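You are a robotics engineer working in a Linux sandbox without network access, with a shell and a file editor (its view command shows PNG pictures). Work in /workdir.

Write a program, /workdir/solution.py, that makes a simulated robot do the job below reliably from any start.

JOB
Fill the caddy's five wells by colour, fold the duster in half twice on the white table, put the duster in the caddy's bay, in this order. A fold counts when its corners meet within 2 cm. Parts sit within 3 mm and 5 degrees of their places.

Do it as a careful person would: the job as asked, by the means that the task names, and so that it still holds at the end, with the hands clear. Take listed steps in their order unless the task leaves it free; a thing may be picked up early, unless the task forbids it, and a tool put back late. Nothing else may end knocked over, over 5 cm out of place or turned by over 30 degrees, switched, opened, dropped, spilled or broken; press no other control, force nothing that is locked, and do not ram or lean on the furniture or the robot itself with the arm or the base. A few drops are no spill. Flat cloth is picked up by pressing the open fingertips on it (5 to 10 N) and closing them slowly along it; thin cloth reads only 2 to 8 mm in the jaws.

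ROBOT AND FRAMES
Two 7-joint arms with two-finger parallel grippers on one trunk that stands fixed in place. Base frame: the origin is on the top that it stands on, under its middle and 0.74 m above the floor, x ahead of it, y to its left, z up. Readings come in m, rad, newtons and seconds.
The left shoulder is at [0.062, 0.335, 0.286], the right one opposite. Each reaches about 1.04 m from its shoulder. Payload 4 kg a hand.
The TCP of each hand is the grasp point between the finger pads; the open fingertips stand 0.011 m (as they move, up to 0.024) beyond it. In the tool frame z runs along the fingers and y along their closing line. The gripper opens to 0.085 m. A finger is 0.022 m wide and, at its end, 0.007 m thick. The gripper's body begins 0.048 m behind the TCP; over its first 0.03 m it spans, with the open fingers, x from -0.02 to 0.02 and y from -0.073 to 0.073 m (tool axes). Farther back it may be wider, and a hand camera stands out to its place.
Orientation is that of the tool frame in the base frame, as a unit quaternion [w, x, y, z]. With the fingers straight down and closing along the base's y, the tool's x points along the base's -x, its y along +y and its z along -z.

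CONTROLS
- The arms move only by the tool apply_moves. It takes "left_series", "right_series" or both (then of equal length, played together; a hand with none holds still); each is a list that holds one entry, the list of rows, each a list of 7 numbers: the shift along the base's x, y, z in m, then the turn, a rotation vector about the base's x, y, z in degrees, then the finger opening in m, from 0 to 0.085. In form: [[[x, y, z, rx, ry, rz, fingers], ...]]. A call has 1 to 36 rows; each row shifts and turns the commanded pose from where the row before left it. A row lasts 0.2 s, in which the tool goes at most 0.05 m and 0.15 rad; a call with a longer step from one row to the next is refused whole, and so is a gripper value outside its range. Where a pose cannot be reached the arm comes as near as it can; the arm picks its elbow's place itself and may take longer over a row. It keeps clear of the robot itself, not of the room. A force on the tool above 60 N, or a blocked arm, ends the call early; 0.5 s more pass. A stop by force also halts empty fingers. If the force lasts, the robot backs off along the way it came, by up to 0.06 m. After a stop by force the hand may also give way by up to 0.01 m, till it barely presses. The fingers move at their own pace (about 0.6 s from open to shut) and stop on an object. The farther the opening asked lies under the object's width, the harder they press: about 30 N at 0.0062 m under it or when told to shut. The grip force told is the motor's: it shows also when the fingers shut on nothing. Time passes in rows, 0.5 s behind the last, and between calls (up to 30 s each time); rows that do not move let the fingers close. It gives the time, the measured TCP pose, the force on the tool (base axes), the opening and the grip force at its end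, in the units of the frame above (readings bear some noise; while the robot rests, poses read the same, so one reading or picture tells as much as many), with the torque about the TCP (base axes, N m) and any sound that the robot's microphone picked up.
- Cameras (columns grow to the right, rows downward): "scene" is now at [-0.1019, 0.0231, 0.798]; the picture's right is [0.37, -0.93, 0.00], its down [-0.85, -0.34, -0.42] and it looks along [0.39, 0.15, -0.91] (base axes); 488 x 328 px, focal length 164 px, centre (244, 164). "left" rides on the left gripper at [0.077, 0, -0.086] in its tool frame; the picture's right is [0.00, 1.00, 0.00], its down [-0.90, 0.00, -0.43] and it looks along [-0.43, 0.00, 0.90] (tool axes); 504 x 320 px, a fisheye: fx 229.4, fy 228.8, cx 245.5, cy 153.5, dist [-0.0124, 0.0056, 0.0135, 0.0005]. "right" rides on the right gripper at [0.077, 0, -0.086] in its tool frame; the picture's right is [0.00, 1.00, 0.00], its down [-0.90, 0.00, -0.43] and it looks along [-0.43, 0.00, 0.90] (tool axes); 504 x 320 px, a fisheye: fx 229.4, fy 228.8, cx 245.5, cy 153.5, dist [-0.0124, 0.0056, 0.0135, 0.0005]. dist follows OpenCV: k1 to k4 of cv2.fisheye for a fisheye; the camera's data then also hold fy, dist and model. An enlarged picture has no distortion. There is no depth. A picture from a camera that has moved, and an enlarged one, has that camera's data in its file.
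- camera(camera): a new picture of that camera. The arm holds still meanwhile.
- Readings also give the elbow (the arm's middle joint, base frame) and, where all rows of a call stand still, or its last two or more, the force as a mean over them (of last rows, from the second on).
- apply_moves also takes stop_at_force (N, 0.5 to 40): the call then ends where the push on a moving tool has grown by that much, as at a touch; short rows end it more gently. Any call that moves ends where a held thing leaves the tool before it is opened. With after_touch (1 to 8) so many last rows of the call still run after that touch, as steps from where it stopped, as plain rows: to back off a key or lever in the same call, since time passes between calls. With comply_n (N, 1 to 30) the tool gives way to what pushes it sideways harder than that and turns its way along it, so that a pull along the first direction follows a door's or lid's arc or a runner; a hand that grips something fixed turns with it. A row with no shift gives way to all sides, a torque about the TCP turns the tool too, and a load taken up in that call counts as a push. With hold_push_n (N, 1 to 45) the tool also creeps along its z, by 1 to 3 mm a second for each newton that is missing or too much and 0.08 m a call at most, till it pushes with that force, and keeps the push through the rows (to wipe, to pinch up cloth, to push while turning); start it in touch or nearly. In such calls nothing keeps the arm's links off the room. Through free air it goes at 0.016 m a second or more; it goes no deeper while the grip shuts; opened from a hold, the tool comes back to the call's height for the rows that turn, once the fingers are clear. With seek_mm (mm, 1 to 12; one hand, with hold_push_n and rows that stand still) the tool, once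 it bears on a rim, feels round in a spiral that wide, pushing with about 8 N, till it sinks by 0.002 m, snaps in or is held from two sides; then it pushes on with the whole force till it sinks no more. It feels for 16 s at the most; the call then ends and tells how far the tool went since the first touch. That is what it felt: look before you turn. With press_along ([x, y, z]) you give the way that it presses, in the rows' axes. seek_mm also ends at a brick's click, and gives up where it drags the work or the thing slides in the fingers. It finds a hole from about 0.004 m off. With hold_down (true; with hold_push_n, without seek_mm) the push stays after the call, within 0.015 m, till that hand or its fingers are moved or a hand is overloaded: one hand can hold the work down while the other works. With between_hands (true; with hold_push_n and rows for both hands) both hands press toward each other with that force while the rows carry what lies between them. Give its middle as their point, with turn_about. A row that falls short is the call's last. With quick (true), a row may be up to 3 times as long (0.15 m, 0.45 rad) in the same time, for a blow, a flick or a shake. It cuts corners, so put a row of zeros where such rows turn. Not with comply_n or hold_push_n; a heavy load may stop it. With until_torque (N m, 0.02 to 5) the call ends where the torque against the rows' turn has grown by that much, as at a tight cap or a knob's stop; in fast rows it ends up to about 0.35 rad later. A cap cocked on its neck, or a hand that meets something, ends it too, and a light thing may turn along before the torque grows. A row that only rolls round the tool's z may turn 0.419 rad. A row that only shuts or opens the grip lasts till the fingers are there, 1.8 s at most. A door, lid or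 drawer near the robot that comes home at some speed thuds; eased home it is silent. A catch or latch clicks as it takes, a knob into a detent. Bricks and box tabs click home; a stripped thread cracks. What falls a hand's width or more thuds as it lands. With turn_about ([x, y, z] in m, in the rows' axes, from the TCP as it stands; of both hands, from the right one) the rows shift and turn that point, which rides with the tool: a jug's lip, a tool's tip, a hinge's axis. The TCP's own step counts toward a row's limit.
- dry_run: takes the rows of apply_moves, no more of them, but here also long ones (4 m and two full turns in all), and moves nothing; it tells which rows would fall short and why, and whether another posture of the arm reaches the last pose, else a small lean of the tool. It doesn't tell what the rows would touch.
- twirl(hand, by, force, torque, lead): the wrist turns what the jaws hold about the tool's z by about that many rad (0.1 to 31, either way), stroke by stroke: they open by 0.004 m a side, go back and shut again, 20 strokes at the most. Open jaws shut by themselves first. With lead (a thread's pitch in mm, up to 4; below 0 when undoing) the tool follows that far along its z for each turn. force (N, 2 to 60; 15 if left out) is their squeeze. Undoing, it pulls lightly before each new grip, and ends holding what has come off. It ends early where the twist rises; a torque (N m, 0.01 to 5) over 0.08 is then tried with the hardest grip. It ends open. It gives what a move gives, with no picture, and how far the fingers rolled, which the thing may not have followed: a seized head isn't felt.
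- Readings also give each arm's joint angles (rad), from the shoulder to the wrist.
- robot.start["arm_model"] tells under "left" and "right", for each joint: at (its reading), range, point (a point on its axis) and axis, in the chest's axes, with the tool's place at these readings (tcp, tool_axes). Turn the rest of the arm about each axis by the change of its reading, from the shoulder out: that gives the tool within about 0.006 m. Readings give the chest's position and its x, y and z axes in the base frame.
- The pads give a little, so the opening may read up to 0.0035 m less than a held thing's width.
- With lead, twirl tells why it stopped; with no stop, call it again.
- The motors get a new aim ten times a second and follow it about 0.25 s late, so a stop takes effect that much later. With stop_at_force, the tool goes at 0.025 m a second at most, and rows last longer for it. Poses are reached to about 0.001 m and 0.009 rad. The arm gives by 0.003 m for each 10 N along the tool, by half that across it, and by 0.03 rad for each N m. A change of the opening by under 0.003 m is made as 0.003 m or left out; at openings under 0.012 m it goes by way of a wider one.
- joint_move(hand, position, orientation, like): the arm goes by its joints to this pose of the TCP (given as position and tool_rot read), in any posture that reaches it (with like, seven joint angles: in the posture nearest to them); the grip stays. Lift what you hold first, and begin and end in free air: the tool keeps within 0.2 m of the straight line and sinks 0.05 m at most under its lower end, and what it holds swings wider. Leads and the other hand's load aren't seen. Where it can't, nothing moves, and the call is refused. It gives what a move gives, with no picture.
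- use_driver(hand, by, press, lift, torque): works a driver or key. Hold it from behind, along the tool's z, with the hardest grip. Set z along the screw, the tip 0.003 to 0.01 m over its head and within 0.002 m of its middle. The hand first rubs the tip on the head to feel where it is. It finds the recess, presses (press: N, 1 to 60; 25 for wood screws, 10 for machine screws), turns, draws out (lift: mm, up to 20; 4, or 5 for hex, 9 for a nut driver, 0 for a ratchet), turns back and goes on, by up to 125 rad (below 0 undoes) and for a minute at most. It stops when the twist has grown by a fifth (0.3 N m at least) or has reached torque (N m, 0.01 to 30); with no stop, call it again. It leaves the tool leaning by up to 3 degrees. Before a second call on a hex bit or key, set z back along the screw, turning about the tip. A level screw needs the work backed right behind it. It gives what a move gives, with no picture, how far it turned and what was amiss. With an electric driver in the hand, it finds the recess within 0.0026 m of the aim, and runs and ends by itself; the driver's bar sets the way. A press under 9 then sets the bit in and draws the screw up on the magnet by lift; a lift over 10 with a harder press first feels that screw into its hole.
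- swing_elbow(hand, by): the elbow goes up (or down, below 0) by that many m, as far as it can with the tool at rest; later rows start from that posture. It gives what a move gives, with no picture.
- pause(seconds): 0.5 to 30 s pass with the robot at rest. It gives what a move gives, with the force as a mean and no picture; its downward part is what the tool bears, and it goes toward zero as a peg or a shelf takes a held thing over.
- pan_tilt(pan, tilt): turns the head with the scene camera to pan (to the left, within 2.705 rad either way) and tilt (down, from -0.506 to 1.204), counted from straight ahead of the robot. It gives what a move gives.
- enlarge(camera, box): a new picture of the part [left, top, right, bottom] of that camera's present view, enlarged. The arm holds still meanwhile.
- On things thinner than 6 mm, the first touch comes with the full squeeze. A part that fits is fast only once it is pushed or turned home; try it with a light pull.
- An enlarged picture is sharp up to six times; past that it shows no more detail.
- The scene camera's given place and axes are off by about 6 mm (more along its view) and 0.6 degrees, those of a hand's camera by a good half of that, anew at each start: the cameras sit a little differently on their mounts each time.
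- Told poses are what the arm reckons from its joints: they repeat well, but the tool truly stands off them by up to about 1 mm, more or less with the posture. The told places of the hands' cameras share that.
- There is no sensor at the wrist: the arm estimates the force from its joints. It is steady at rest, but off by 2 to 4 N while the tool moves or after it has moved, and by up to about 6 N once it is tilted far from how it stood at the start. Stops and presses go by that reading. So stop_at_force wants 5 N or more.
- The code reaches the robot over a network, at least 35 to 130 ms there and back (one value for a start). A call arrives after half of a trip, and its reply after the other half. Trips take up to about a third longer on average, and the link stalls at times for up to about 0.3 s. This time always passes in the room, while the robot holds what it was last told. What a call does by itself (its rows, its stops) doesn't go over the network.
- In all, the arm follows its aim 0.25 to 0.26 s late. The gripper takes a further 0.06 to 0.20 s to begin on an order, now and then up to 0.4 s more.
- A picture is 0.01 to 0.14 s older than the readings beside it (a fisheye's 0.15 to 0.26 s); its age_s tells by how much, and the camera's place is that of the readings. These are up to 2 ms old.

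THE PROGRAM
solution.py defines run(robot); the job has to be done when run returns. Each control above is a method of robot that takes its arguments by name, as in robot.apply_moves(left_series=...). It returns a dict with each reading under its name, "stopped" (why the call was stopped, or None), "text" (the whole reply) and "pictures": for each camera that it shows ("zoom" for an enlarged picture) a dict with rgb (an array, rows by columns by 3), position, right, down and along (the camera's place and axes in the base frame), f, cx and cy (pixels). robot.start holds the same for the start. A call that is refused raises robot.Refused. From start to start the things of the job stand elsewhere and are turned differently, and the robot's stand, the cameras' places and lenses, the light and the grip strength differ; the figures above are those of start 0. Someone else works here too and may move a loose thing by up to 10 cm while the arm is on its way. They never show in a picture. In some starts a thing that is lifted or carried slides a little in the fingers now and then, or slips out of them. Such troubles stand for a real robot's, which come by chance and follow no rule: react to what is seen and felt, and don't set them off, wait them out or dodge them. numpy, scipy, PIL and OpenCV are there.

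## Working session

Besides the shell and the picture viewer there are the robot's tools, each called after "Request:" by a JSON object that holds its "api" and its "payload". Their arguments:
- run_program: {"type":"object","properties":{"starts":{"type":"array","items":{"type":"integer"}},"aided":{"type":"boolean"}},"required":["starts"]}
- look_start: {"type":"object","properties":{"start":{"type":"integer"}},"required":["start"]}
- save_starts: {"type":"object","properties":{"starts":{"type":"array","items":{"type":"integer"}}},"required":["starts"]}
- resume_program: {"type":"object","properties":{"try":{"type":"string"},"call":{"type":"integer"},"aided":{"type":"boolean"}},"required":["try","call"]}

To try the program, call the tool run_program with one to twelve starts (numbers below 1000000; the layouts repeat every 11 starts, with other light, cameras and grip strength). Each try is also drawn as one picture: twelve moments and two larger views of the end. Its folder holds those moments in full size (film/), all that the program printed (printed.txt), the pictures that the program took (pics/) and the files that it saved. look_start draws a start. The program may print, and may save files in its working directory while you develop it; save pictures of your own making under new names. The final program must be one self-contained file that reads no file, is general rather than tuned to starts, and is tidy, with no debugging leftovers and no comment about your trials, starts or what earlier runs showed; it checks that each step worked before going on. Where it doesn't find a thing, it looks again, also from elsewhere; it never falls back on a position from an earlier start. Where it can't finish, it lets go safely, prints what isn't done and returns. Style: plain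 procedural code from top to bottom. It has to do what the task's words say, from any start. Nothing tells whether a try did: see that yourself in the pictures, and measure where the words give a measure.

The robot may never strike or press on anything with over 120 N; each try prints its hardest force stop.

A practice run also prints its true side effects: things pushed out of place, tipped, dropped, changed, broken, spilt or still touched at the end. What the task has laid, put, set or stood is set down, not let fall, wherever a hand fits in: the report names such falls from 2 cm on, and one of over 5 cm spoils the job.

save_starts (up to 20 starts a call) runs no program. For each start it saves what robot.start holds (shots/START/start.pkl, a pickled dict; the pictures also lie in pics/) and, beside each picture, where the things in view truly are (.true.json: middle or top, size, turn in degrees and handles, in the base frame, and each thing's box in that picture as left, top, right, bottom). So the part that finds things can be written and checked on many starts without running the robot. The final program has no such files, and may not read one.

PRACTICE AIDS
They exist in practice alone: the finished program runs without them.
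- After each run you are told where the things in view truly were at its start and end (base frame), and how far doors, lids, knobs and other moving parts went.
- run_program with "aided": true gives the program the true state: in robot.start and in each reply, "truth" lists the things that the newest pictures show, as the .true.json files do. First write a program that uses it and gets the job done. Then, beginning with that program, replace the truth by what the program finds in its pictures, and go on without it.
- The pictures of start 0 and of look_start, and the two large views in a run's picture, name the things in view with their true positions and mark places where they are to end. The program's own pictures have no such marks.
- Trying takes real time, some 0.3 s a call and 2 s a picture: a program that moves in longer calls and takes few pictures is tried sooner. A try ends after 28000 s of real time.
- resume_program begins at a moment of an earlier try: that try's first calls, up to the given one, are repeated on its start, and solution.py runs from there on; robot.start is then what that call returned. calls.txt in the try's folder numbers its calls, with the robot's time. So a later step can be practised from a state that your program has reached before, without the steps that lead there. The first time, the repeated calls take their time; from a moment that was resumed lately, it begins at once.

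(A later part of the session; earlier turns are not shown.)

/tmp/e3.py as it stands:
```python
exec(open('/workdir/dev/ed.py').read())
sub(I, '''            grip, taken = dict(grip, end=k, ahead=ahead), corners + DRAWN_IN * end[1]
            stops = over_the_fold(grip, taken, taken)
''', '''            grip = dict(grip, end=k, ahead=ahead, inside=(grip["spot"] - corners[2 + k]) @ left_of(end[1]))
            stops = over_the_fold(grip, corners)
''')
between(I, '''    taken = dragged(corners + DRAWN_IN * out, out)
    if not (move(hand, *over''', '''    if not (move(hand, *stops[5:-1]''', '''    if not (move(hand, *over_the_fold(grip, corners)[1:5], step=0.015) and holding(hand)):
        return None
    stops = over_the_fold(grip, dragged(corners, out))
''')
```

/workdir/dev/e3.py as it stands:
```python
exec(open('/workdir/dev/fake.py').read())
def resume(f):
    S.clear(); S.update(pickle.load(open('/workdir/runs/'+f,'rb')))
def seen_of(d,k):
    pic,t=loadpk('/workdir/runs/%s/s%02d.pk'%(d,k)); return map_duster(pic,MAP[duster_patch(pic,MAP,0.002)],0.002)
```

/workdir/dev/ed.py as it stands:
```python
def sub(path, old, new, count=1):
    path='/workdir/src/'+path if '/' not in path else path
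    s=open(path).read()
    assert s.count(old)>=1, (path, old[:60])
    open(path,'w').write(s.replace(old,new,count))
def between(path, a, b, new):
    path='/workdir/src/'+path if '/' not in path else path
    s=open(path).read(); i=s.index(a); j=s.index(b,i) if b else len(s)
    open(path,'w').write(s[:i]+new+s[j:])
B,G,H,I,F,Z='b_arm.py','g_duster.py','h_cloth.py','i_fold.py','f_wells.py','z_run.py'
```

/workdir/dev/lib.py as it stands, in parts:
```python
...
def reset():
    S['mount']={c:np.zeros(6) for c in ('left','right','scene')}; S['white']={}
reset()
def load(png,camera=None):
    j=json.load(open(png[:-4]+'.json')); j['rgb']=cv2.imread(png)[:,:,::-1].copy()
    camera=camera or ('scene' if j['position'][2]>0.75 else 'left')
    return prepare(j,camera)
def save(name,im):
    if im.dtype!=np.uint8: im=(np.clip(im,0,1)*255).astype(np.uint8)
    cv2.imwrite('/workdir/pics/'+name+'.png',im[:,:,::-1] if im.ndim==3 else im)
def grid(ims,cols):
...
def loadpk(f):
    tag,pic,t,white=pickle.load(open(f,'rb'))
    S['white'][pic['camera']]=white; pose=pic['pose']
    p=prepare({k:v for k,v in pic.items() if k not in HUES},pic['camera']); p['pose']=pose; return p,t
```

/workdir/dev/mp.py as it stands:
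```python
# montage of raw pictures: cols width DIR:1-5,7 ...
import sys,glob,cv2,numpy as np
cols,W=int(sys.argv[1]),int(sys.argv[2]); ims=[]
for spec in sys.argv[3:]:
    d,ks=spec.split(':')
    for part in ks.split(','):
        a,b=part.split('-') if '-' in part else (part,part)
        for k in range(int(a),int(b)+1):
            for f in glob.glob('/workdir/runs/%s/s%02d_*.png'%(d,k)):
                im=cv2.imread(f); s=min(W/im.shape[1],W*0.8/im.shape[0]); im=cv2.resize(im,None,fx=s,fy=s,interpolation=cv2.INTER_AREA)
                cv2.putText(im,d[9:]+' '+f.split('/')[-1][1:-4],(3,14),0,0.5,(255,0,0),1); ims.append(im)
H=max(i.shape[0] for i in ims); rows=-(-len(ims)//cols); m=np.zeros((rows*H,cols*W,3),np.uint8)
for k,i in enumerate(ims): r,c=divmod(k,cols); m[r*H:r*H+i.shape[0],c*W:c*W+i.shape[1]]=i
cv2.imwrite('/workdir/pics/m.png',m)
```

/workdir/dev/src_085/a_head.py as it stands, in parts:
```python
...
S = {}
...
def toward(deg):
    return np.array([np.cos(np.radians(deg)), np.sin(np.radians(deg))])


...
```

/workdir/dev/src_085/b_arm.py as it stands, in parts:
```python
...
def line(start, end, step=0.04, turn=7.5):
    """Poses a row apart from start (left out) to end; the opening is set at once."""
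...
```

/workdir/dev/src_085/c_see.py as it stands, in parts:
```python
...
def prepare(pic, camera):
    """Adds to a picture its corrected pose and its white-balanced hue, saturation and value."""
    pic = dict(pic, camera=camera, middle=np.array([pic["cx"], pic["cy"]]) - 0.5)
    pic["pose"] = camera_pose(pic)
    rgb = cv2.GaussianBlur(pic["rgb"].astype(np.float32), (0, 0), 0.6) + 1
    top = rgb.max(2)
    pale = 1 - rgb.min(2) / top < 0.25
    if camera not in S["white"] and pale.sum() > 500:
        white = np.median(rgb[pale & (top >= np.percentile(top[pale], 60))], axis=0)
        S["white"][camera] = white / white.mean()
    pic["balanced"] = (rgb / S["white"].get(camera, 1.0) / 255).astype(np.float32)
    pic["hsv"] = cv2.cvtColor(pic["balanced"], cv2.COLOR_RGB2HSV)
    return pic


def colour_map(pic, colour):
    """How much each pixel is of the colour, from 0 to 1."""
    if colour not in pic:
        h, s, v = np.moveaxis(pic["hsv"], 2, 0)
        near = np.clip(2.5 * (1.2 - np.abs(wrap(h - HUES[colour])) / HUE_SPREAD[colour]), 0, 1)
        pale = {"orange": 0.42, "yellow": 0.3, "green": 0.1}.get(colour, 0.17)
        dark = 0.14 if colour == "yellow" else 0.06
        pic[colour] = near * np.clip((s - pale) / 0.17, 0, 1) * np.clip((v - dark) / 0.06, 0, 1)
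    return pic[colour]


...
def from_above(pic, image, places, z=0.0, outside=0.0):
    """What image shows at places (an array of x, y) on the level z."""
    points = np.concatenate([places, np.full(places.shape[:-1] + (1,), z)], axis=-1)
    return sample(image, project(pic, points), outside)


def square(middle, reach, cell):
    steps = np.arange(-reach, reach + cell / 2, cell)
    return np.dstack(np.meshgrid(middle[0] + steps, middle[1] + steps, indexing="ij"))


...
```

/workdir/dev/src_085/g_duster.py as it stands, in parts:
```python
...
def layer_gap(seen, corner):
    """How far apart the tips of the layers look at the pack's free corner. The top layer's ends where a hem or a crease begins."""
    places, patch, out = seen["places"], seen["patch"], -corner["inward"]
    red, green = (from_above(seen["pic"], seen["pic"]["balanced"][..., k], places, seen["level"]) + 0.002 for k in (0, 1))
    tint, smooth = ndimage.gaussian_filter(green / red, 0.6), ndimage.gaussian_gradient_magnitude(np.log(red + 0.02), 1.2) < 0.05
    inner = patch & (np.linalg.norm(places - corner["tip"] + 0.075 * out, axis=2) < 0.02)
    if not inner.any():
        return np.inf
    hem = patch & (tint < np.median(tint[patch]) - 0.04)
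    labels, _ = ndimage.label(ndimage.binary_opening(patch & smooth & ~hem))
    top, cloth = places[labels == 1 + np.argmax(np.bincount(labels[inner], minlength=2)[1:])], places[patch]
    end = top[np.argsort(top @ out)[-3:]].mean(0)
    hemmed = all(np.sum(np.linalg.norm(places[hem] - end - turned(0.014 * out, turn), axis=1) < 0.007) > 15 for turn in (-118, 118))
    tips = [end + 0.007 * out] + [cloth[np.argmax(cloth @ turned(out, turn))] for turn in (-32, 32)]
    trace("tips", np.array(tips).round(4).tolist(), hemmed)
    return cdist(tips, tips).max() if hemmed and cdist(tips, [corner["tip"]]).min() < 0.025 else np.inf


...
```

View /workdir/pics/m.png

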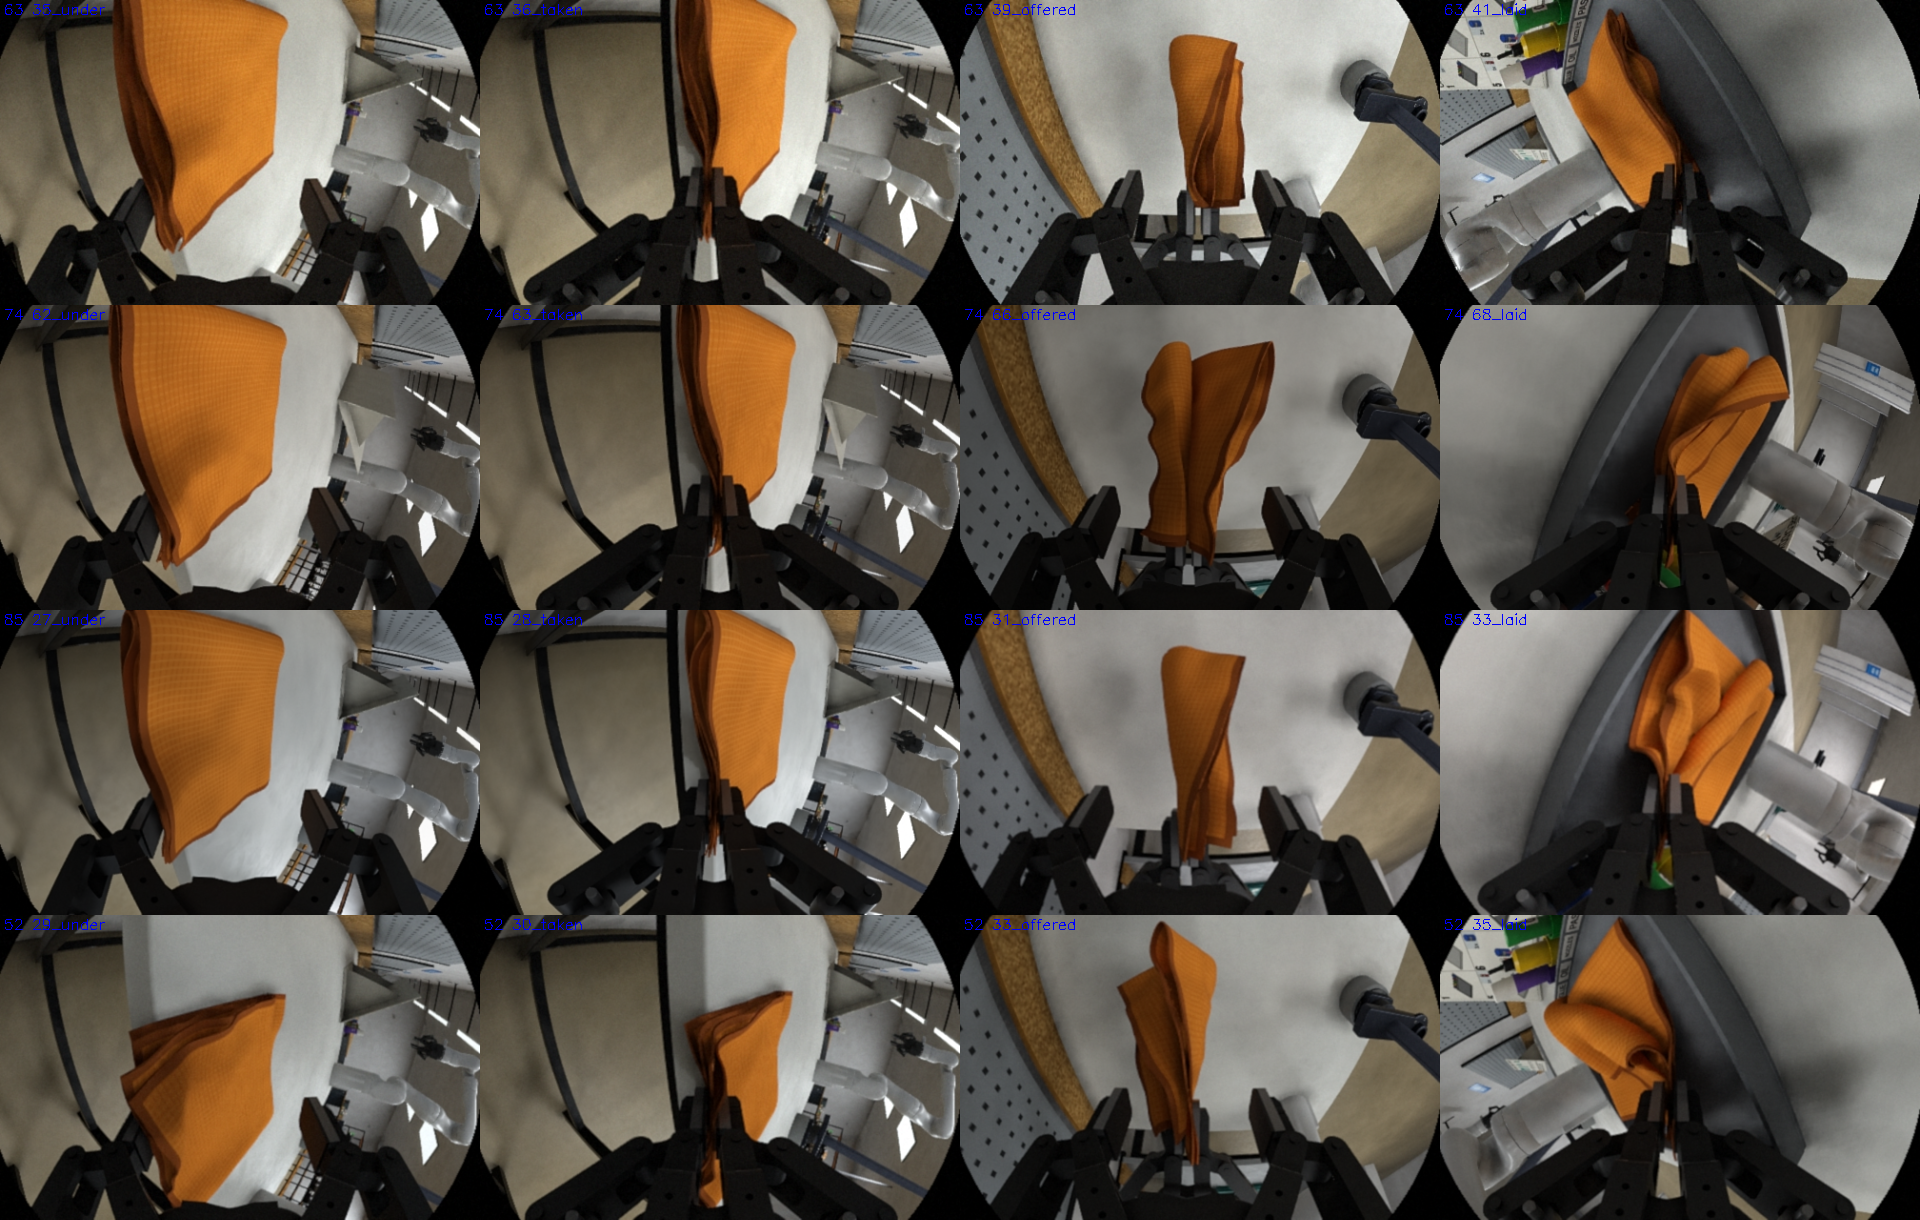

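```bash
cd /workdir && python3 - <<'E'
import pickle,glob,json,numpy as np
f=sorted(glob.glob('shots/*/start.pkl'))
print(len(f))
s=pickle.load(open(f[0],'rb'))
print(s['arm_model']['right']['range'])
for d in sorted(glob.glob('runs/085_start*'))+sorted(glob.glob('runs/084_start*')):
    j=json.loads(open(d+'/truth.jsonl').readline())
    print(d,[(t['name'],t.get('top'),t['size'],t['yaw']) for t in j['truth'] if t['name'] in('white table',"caddy's bay")], np.round(pickle.load(open(d+'/wells.pkl','rb'))['shoulder']['right'],3))
E
ls runs/085_start85/pics | head -20
```

```text
11
[[-3.05433, 3.05433], [-2.19911, 2.19911], [-3.05433, 3.05433], [0.03491, 2.53073], [-3.05433, 3.05433], [-2.04204, 2.04204], [-3.05433, 3.05433]]
runs/085_start70 [('white table', [0.14, 0.25, 0.0], [1.38, 0.68], -90.0), ("caddy's bay", [0.323, 0.575, 0.004], [0.206, 0.2], -90.0)] [ 0.06  -0.33   0.286]
runs/085_start71 [('white table', [0.09, 0.2, 0.0], [1.38, 0.68], -90.0), ("caddy's bay", [0.272, 0.525, 0.004], [0.206, 0.2], -90.0)] [ 0.06  -0.33   0.286]
runs/085_start72 [('white table', [0.09, 0.2, 0.0], [1.38, 0.68], -90.0), ("caddy's bay", [0.273, 0.525, 0.004], [0.206, 0.2], -90.0)] [ 0.06  -0.33   0.286]
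runs/085_start73 [('white table', [0.09, 0.2, 0.0], [1.38, 0.68], -90.0), ("caddy's bay", [0.272, 0.525, 0.004], [0.206, 0.2], -90.0)] [ 0.06  -0.33   0.286]
runs/085_start74 [('white table', [0.26, -0.25, 0.0], [1.38, 0.68], 90.0), ("caddy's bay", [0.078, -0.575, 0.004], [0.206, 0.2], 90.0)] [ 0.06  -0.33   0.286]
runs/085_start75 [('white table', [0.14, 0.3, 0.0], [1.38, 0.68], -90.0), ("caddy's bay", [0.323, 0.625, 0.004], [0.206, 0.2], -90.0)] [ 0.06  -0.33   0.286]
runs/085_start76 [('white table', [0.26, -0.25, 0.0], [1.38, 0.68], 90.0), ("caddy's bay", [0.078, -0.575, 0.004], [0.206, 0.2], 90.0)] [ 0.06  -0.33   0.286]
runs/085_start77 [('white table', [0.09, 0.2, 0.0], [1.38, 0.68], -90.0), ("caddy's bay", [0.273, 0.525, 0.004], [0.206, 0.2], -90.0)] [ 0.06  -0.33   0.286]
runs/085_start78 [('white table', [0.14, 0.2, 0.0], [1.38, 0.68], -90.0), ("caddy's bay", [0.323, 0.525, 0.004], [0.206, 0.2], -90.0)] [ 0.06  -0.33   0.286]
runs/085_start79 [('white table', [0.26, -0.25, 0.0], [1.38, 0.68], 90.0), ("caddy's bay", [0.078, -0.575, 0.004], [0.206, 0.2], 90.0)] [ 0.06  -0.33   0.286]
runs/085_start80 [('white table', [0.09, 0.2, 0.0], [1.38, 0.68], -90.0), ("caddy's bay", [0.272, 0.525, 0.004], [0.206, 0.2], -90.0)] [ 0.06  -0.33   0.286]
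runs/085_start85 [('white table', [0.26, -0.25, 0.0], [1.38, 0.68], 90.0), ("caddy's bay", [0.078, -0.575, 0.004], [0.206, 0.2], 90.0)] [ 0.06  -0.33   0.286]
runs/084_start55 [('white table', [0.09, 0.2, 0.0], [1.38, 0.68], -90.0), ("caddy's bay", [0.273, 0.525, 0.004], [0.206, 0.2], -90.0)] [ 0.06  -0.33   0.286]
runs/084_start56 [('white table', [0.14, 0.2, 0.0], [1.38, 0.68], -90.0), ("caddy's bay", [0.322, 0.525, 0.004], [0.206, 0.2], -90.0)] [ 0.06  -0.33   0.286]
runs/084_start57 [('white table', [0.26, -0.25, 0.0], [1.38, 0.68], 90.0), ("caddy's bay", [0.078, -0.575, 0.004], [0.206, 0.2], 90.0)] [ 0.06  -0.33   0.286]
runs/084_start58 [('white table', [0.09, 0.2, 0.0], [1.38, 0.68], -90.0), ("caddy's bay", [0.272, 0.525, 0.004], [0.206, 0.2], -90.0)] [ 0.06  -0.33   0.286]
runs/084_start59 [('white table', [0.14, 0.25, 0.0], [1.38, 0.68], -90.0), ("caddy's bay", [0.322, 0.575, 0.004], [0.206, 0.2], -90.0)] [ 0.06  -0.33   0.286]
runs/084_start60 [('white table', [0.09, 0.2, 0.0], [1.38, 0.68], -90.0), ("caddy's bay", [0.273, 0.525, 0.004], [0.206, 0.2], -90.0)] [ 0.06  -0.33   0.286]
000_left.json
000_left.png
000_right.json
000_right.png
000_scene.json
000_scene.png
011_scene.json
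011_scene.png
012_zoom.json
012_zoom.png
013_left.json
013_left.png
014_right.json
014_right.png
018_zoom.json
018_zoom.png
023_zoom.json
023_zoom.png
028_zoom.json
028_zoom.png
Traceback (most recent call last):
  File "<stdin>", line 8, in <module>
FileNotFoundError: [Errno 2] No such file or directory: 'runs/084_start61/wells.pkl'
```

```bash
cd /workdir && cat > dev/l3.py <<'E'
exec(open('/workdir/dev/e3.py').read())
resume('085_start85/wells.pkl')
fs=sorted(glob.glob('runs/085_start85/pics/*.png'))
best=[]
for f in fs:
    j=json.load(open(f[:-4]+'.json')); p=np.array(j['position'])
    if p[2]<0.7 and 'zoom' not in f: best.append((np.linalg.norm(p[:2]-[0.15,-0.17]),f))
best.sort(); ims=[]
for f,cam in [('runs/085_start85/pics/012_zoom.png','scene')]+[(f,'right' if 'right' in f else 'left') for _,f in best[:5]]:
    pic=load(f,cam); places=square((0.03,-0.18),0.25,0.001)[::-1,::-1]
    im=(np.clip(np.dstack([from_above(pic,pic['balanced'][...,k],places) for k in range(3)]),0,1)*255).astype(np.uint8).copy()
    px=lambda q:(int(round((places[0,0,1]-q[1])*1000)),int(round((places[0,0,0]-q[0])*1000)))
    for c,r in (((0.01,0),50),((0.06,-0.33),50)): cv2.circle(im,px(c),r,(255,0,0),1)
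    cv2.polylines(im,[np.array([px(np.array([0,-0.18])+0.11*toward(a)) for a in (0,90,180,270)])],True,(0,160,0),1)
    cv2.line(im,px((-0.08,0.1)),px((-0.08,-0.5)),(0,0,255),1)
    ims.append(im)
save('m',grid(ims,3))
E
python3 dev/l3.py
```

```text
(no output)
```

View /workdir/pics/m.png

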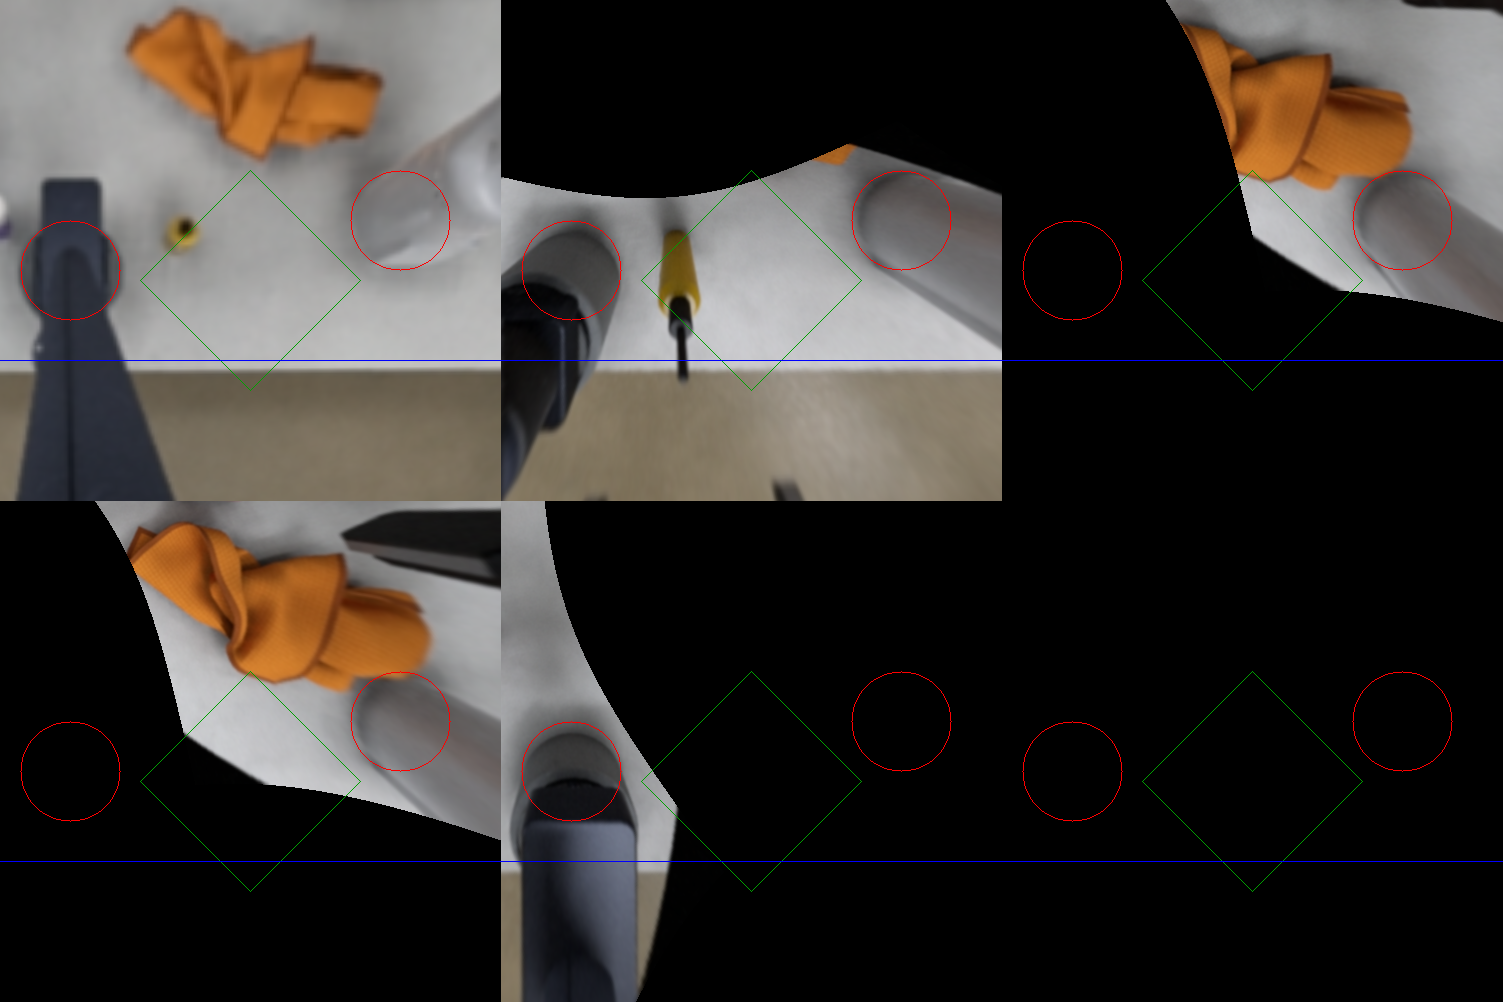

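```bash
cd /workdir && grep -n "robot_feet\|\"orange\"\|S\[\"edges\"\]\|in_cloths_way" src/*.py | cut -c1-170; cat > dev/l4.py <<'E'
exec(open('/workdir/dev/lib.py').read())
for d in sorted(glob.glob('runs/08[345]_start*')):
    out={}
    for f in sorted(glob.glob(d+'/s*.pk'))[::3]:
        p,t=loadpk(f); h,s,v=np.moveaxis(p['hsv'],2,0)
        m=(h>10)&(h<56)&(s>0.6)&(v>0.3)
        if m.sum()<2000: continue
        out.setdefault(p['camera'],[]).append([np.percentile(h[m],50),np.percentile(h[m],90),np.median(s[m]),(p['rgb'][...,0][m]>=250).mean(),np.median(p['rgb'][...,0][m]),np.median(p['rgb'][...,1][m])])
    print(d[5:],' | '.join('%s h%.0f %.0f s%.2f clip%.2f R%d G%d'%(c[0],*np.median(v,axis=0)) for c,v in sorted(out.items())))
E
python3 dev/l4.py; python3 dev/mp.py 4 400 085_start73:1,2,10,30
```

```text
src/c_see.py:3:HUES = {"purple": 262, "yellow": 49, "green": 130, "red": 0, "blue": 220, "orange": 25}
src/c_see.py:4:HUE_SPREAD = {"purple": 22, "yellow": 12, "green": 35, "red": 12, "blue": 18, "orange": 14}
src/c_see.py:75:        pale = {"orange": 0.42, "yellow": 0.3, "green": 0.1}.get(colour, 0.17)
src/d_table.py:23:def robot_feet():
src/d_table.py:31:    seen = from_above(pic, colour_map(pic, "orange"), cells, 0.025) > 0.5
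src/d_table.py:49:    printed = (paper - value > 0.1 * paper) & (paper > 0.78) & plain & (ndimage.maximum_filter(colour_map(pic, "orange"), 7) < 0.3)
src/d_table.py:89:    duster = (from_above(pic, colour_map(pic, "orange"), places) > 0.3) & (x < 0.4)
src/d_table.py:121:    S["edges"] = [(np.array([S["edge"] - 0.22, side[1]]), inland)]
src/d_table.py:123:        S["edges"].insert(0, (open_edge(pic, 180, S["edge"] - 0.04, S["edge"] + 0.04, (-0.3, 0.3)), 180))
src/d_table.py:124:    trace("edges", S["edges"])
src/d_table.py:128:    return np.max([(spot - points[..., :2]) @ toward(inland) for spot, inland in S["edges"]], axis=0)
src/d_table.py:135:    things = np.vstack([things[things[:, 3] < 0.5, :3], robot_feet() + [0, 0, 0.06]])
src/f_wells.py:215:    near = np.vstack([things[:, :3], robot_feet(), [[S["edge"], middle[1], 0.05]]])
src/g_duster.py:10:    orange = (from_above(pic, colour_map(pic, "orange"), places, z) > 0.5) & (places[..., 0] < S["edge"] + (0.01 if S["wall"] else 0.1))
src/g_duster.py:214:    now, before = (from_above(p, colour_map(p, "orange"), places, 0.002) > 0.5 for p in (pic, seen["pic"]))
src/h_cloth.py:102:def in_cloths_way():
src/h_cloth.py:105:    return np.vstack([robot_feet(), things[:, :3] + np.outer(things[:, 3] > 0.1, [0, 0, 0.03])])
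src/h_cloth.py:110:    things = in_cloths_way()[:, None]
src/h_cloth.py:114:        brink, inland = S["edges"][0]
src/h_cloth.py:323:    middle, things = corners.mean(0), in_cloths_way()
src/i_fold.py:126:        leads, liked = [heading(sites[1]["spot"] - sites[0]["spot"]) - 90], lambda grips: S["edges"][0][1] + np.array([0, 90])
src/i_fold.py:229:    brink, inland = min(S["edges"], key=lambda edge: out @ toward(edge[1]))
src/i_fold.py:321:    return slide_to_brink(seen, corners, S["edges"][-1], ends_of_strip(corners), lambda tips: plan_second_fold(tips, 55))
src/i_fold.py:383:    if len(S["edges"]) > 1:
src/i_fold.py:428:            if (hand == S["near"]) == (len(S["edges"]) > 1) and clear_at_brink(hand, through(grip["shut"][-1], lift)):
src/i_fold.py:435:    return slide_to_brink(seen, corners, S["edges"][0], holds_on_pack(corners), lambda tips: plan_carry(tips, 45))
083_start40 s h30 30 s0.79 clip0.00 R209 G120
083_start41 s h30 31 s0.79 clip0.00 R190 G117
083_start42 s h29 31 s0.81 clip0.00 R195 G105
083_start43 s h29 29 s0.79 clip0.00 R207 G120
083_start44 l h30 31 s0.80 clip0.00 R175 G99 | r h31 32 s0.77 clip0.00 R232 G141 | s h31 32 s0.79 clip0.00 R197 G116
083_start45 l h29 31 s0.80 clip0.00 R221 G116 | r h30 31 s0.79 clip0.00 R206 G118 | s h30 31 s0.81 clip0.00 R174 G98
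083_start46 s h30 31 s0.79 clip0.04 R231 G131
083_start47 l h31 33 s0.78 clip0.28 R229 G140 | r h31 31 s0.78 clip0.00 R222 G140 | s h31 32 s0.78 clip0.03 R236 G147
083_start48 r h30 31 s0.78 clip0.00 R222 G124 | s h31 31 s0.79 clip0.00 R214 G124
083_start49 l h29 30 s0.79 clip0.00 R206 G121 | r h29 30 s0.80 clip0.00 R198 G106 | s h29 30 s0.81 clip0.00 R182 G104
083_start50 s h29 30 s0.80 clip0.00 R198 G116
083_start52 l h28 29 s0.81 clip0.00 R162 G93 | s h29 29 s0.81 clip0.00 R183 G104
084_start55 l h31 31 s0.78 clip0.00 R202 G123 | r h40 44 s0.74 clip0.76 R254 G189 | s h31 32 s0.78 clip0.00 R204 G126
084_start56 s h30 32 s0.80 clip0.11 R231 G129
084_start57 s h29 30 s0.79 clip0.00 R209 G122
084_start58 r h29 29 s0.79 clip0.00 R187 G110 | s h29 30 s0.79 clip0.00 R192 G115
084_start59 l h29 29 s0.79 clip0.00 R200 G121 | r h29 29 s0.79 clip0.00 R187 G112 | s h29 30 s0.79 clip0.00 R222 G132
084_start60 l h29 30 s0.79 clip0.00 R186 G111 | r h29 30 s0.79 clip0.00 R174 G107 | s h29 30 s0.79 clip0.00 R184 G112
084_start61 
084_start62 l h30 32 s0.79 clip0.00 R226 G135 | r h31 32 s0.77 clip0.00 R232 G142 | s h31 33 s0.77 clip0.36 R245 G151
084_start63 l h29 30 s0.81 clip0.00 R187 G110 | r h29 31 s0.79 clip0.00 R189 G112 | s h30 31 s0.79 clip0.00 R217 G131
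084_start64 r h30 31 s0.77 clip0.00 R187 G119 | s h30 31 s0.78 clip0.00 R222 G130
084_start65 s h29 30 s0.80 clip0.00 R185 G107
084_start68 s h28 29 s0.81 clip0.00 R165 G94
085_start70 s h30 31 s0.79 clip0.00 R217 G125
085_start71 l h29 31 s0.78 clip0.00 R203 G122 | r h30 31 s0.78 clip0.00 R212 G128 | s h31 31 s0.78 clip0.00 R214 G134
085_start72 l h30 31 s0.79 clip0.00 R218 G126 | r h30 31 s0.79 clip0.00 R182 G108 | s h31 31 s0.78 clip0.00 R215 G128
085_start73 s h39 44 s0.73 clip0.83 R254 G187
085_start74 l h29 29 s0.80 clip0.00 R186 G107 | r h29 32 s0.81 clip0.00 R141 G79 | s h29 30 s0.79 clip0.00 R199 G119
085_start75 l h29 30 s0.78 clip0.00 R183 G110 | r h29 30 s0.78 clip0.00 R191 G114 | s h29 31 s0.78 clip0.58 R251 G152
085_start76 s h29 29 s0.80 clip0.00 R195 G111
085_start77 l h30 32 s0.79 clip0.00 R192 G118 | r h31 32 s0.78 clip0.22 R242 G146 | s h31 32 s0.79 clip0.16 R239 G138
085_start78 l h30 31 s0.78 clip0.00 R193 G122 | r h30 31 s0.78 clip0.00 R212 G132 | s h32 32 s0.76 clip0.00 R217 G143
085_start79 l h29 29 s0.82 clip0.00 R162 G85 | s h28 29 s0.81 clip0.00 R176 G93
085_start80 l h29 29 s0.78 clip0.00 R205 G123 | r h29 29 s0.79 clip0.00 R192 G118 | s h29 29 s0.79 clip0.00 R184 G112
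085_start85 l h28 29 s0.80 clip0.00 R170 G100 | r h28 30 s0.80 clip0.00 R177 G100 | s h29 29 s0.80 clip0.00 R176 G106
```

View /workdir/pics/m.png

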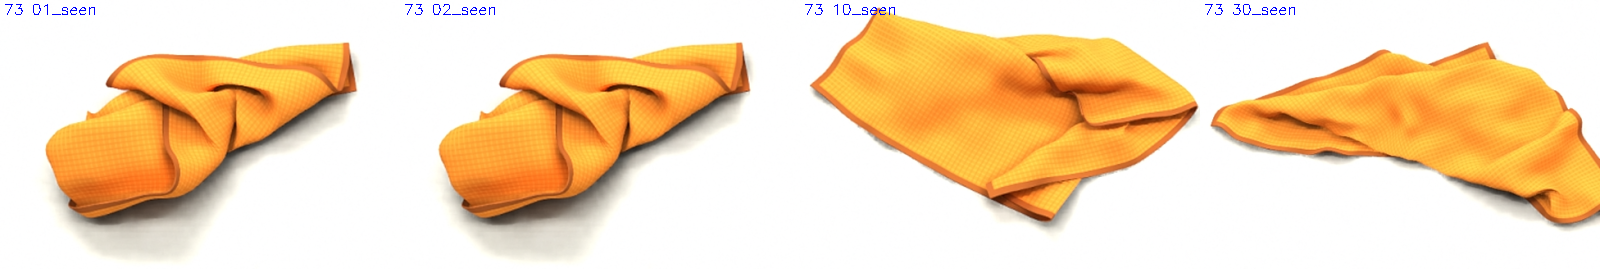

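```bash
cd /workdir && sed -n 205,225p src/f_wells.py && cat > /tmp/e1.py <<'E'
exec(open('/workdir/dev/ed.py').read())
C,D='c_see.py','d_table.py'
sub(C,'''    pic["hsv"] = cv2.cvtColor(pic["balanced"], cv2.COLOR_RGB2HSV)
    return pic
''','''    pic["hsv"] = cv2.cvtColor(pic["balanced"], cv2.COLOR_RGB2HSV)
    return pic


def glaring(pic):
    """The pixels that may show the duster overexposed: their red is cut off, so that they look too yellow."""
    h, s, _ = np.moveaxis(pic["hsv"], 2, 0)
    return (pic["rgb"][..., 0] > 240) & (s > 0.5) & (h > 30) & (h < (56 if "yellow" in S["filled"] else 46))
''')
sub(C,'''        near = np.clip(2.5''','''        if colour == "orange":
            h = np.where(glaring(pic), 30, h)
        near = np.clip(2.5''')
sub(G,'''    red, green = (from_above(seen["pic"], seen["pic"]["balanced"][..., k], places, seen["level"]) + 0.002 for k in (0, 1))
''','''    red, green, _ = np.moveaxis(seen["pic"]["balanced"], 2, 0)
    red = np.where(glaring(seen["pic"]), green / 0.6, red)
    red, green = (from_above(seen["pic"], image, places, seen["level"]) + 0.002 for image in (red, green))
''')
E
python3 /tmp/e1.py; sed -i "s/S\['white'\]={}/S['white']={}; S['filled']={'yellow'}/" dev/lib.py; python3 dev/tv.py 5 085_start73 8 32
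```

```text
            rest(1.0)
            move(hand, changed(S["aim"][hand], z=HOVER))
            return True
    return False


def nudge(part):
    """Pushes a part that can't be gripped toward open table with shut fingers; tells whether there was a way."""
    foot, axis = S["loose"][part["colour"]]
    middle, things = (foot + axis * middle_of(part))[:2], obstacles(but=part["colour"], duster=False)
    near = np.vstack([things[:, :3], robot_feet(), [[S["edge"], middle[1], 0.05]]])

    def room(way):
        return (np.linalg.norm(middle + 0.09 * way - near[:, :2], axis=1) - near[:, 2]).min()

    for way, hand, lean in itertools.product(sorted(CIRCLE, key=lambda way: -room(way))[:24], HANDS, (0, 20, 35)):
        behind = middle - way * (part["radius"] + 0.016 + abs(axis[:2] @ way) * part["height"] / 2)
        for yaw in heading(way) + np.array([180, 90, -90, 0]):
            pose = wound(hand, make_pose(behind + 0.024 * np.sin(np.radians(lean)) * toward(yaw), 0.03, yaw, lean, opening=0.0))
            path = np.array([changed(pose, z=HOVER), pose, changed(pose, 0.05 * way), changed(pose, 0.1 * way)])
            if fits(hand, path, things, gap=0.002):
```

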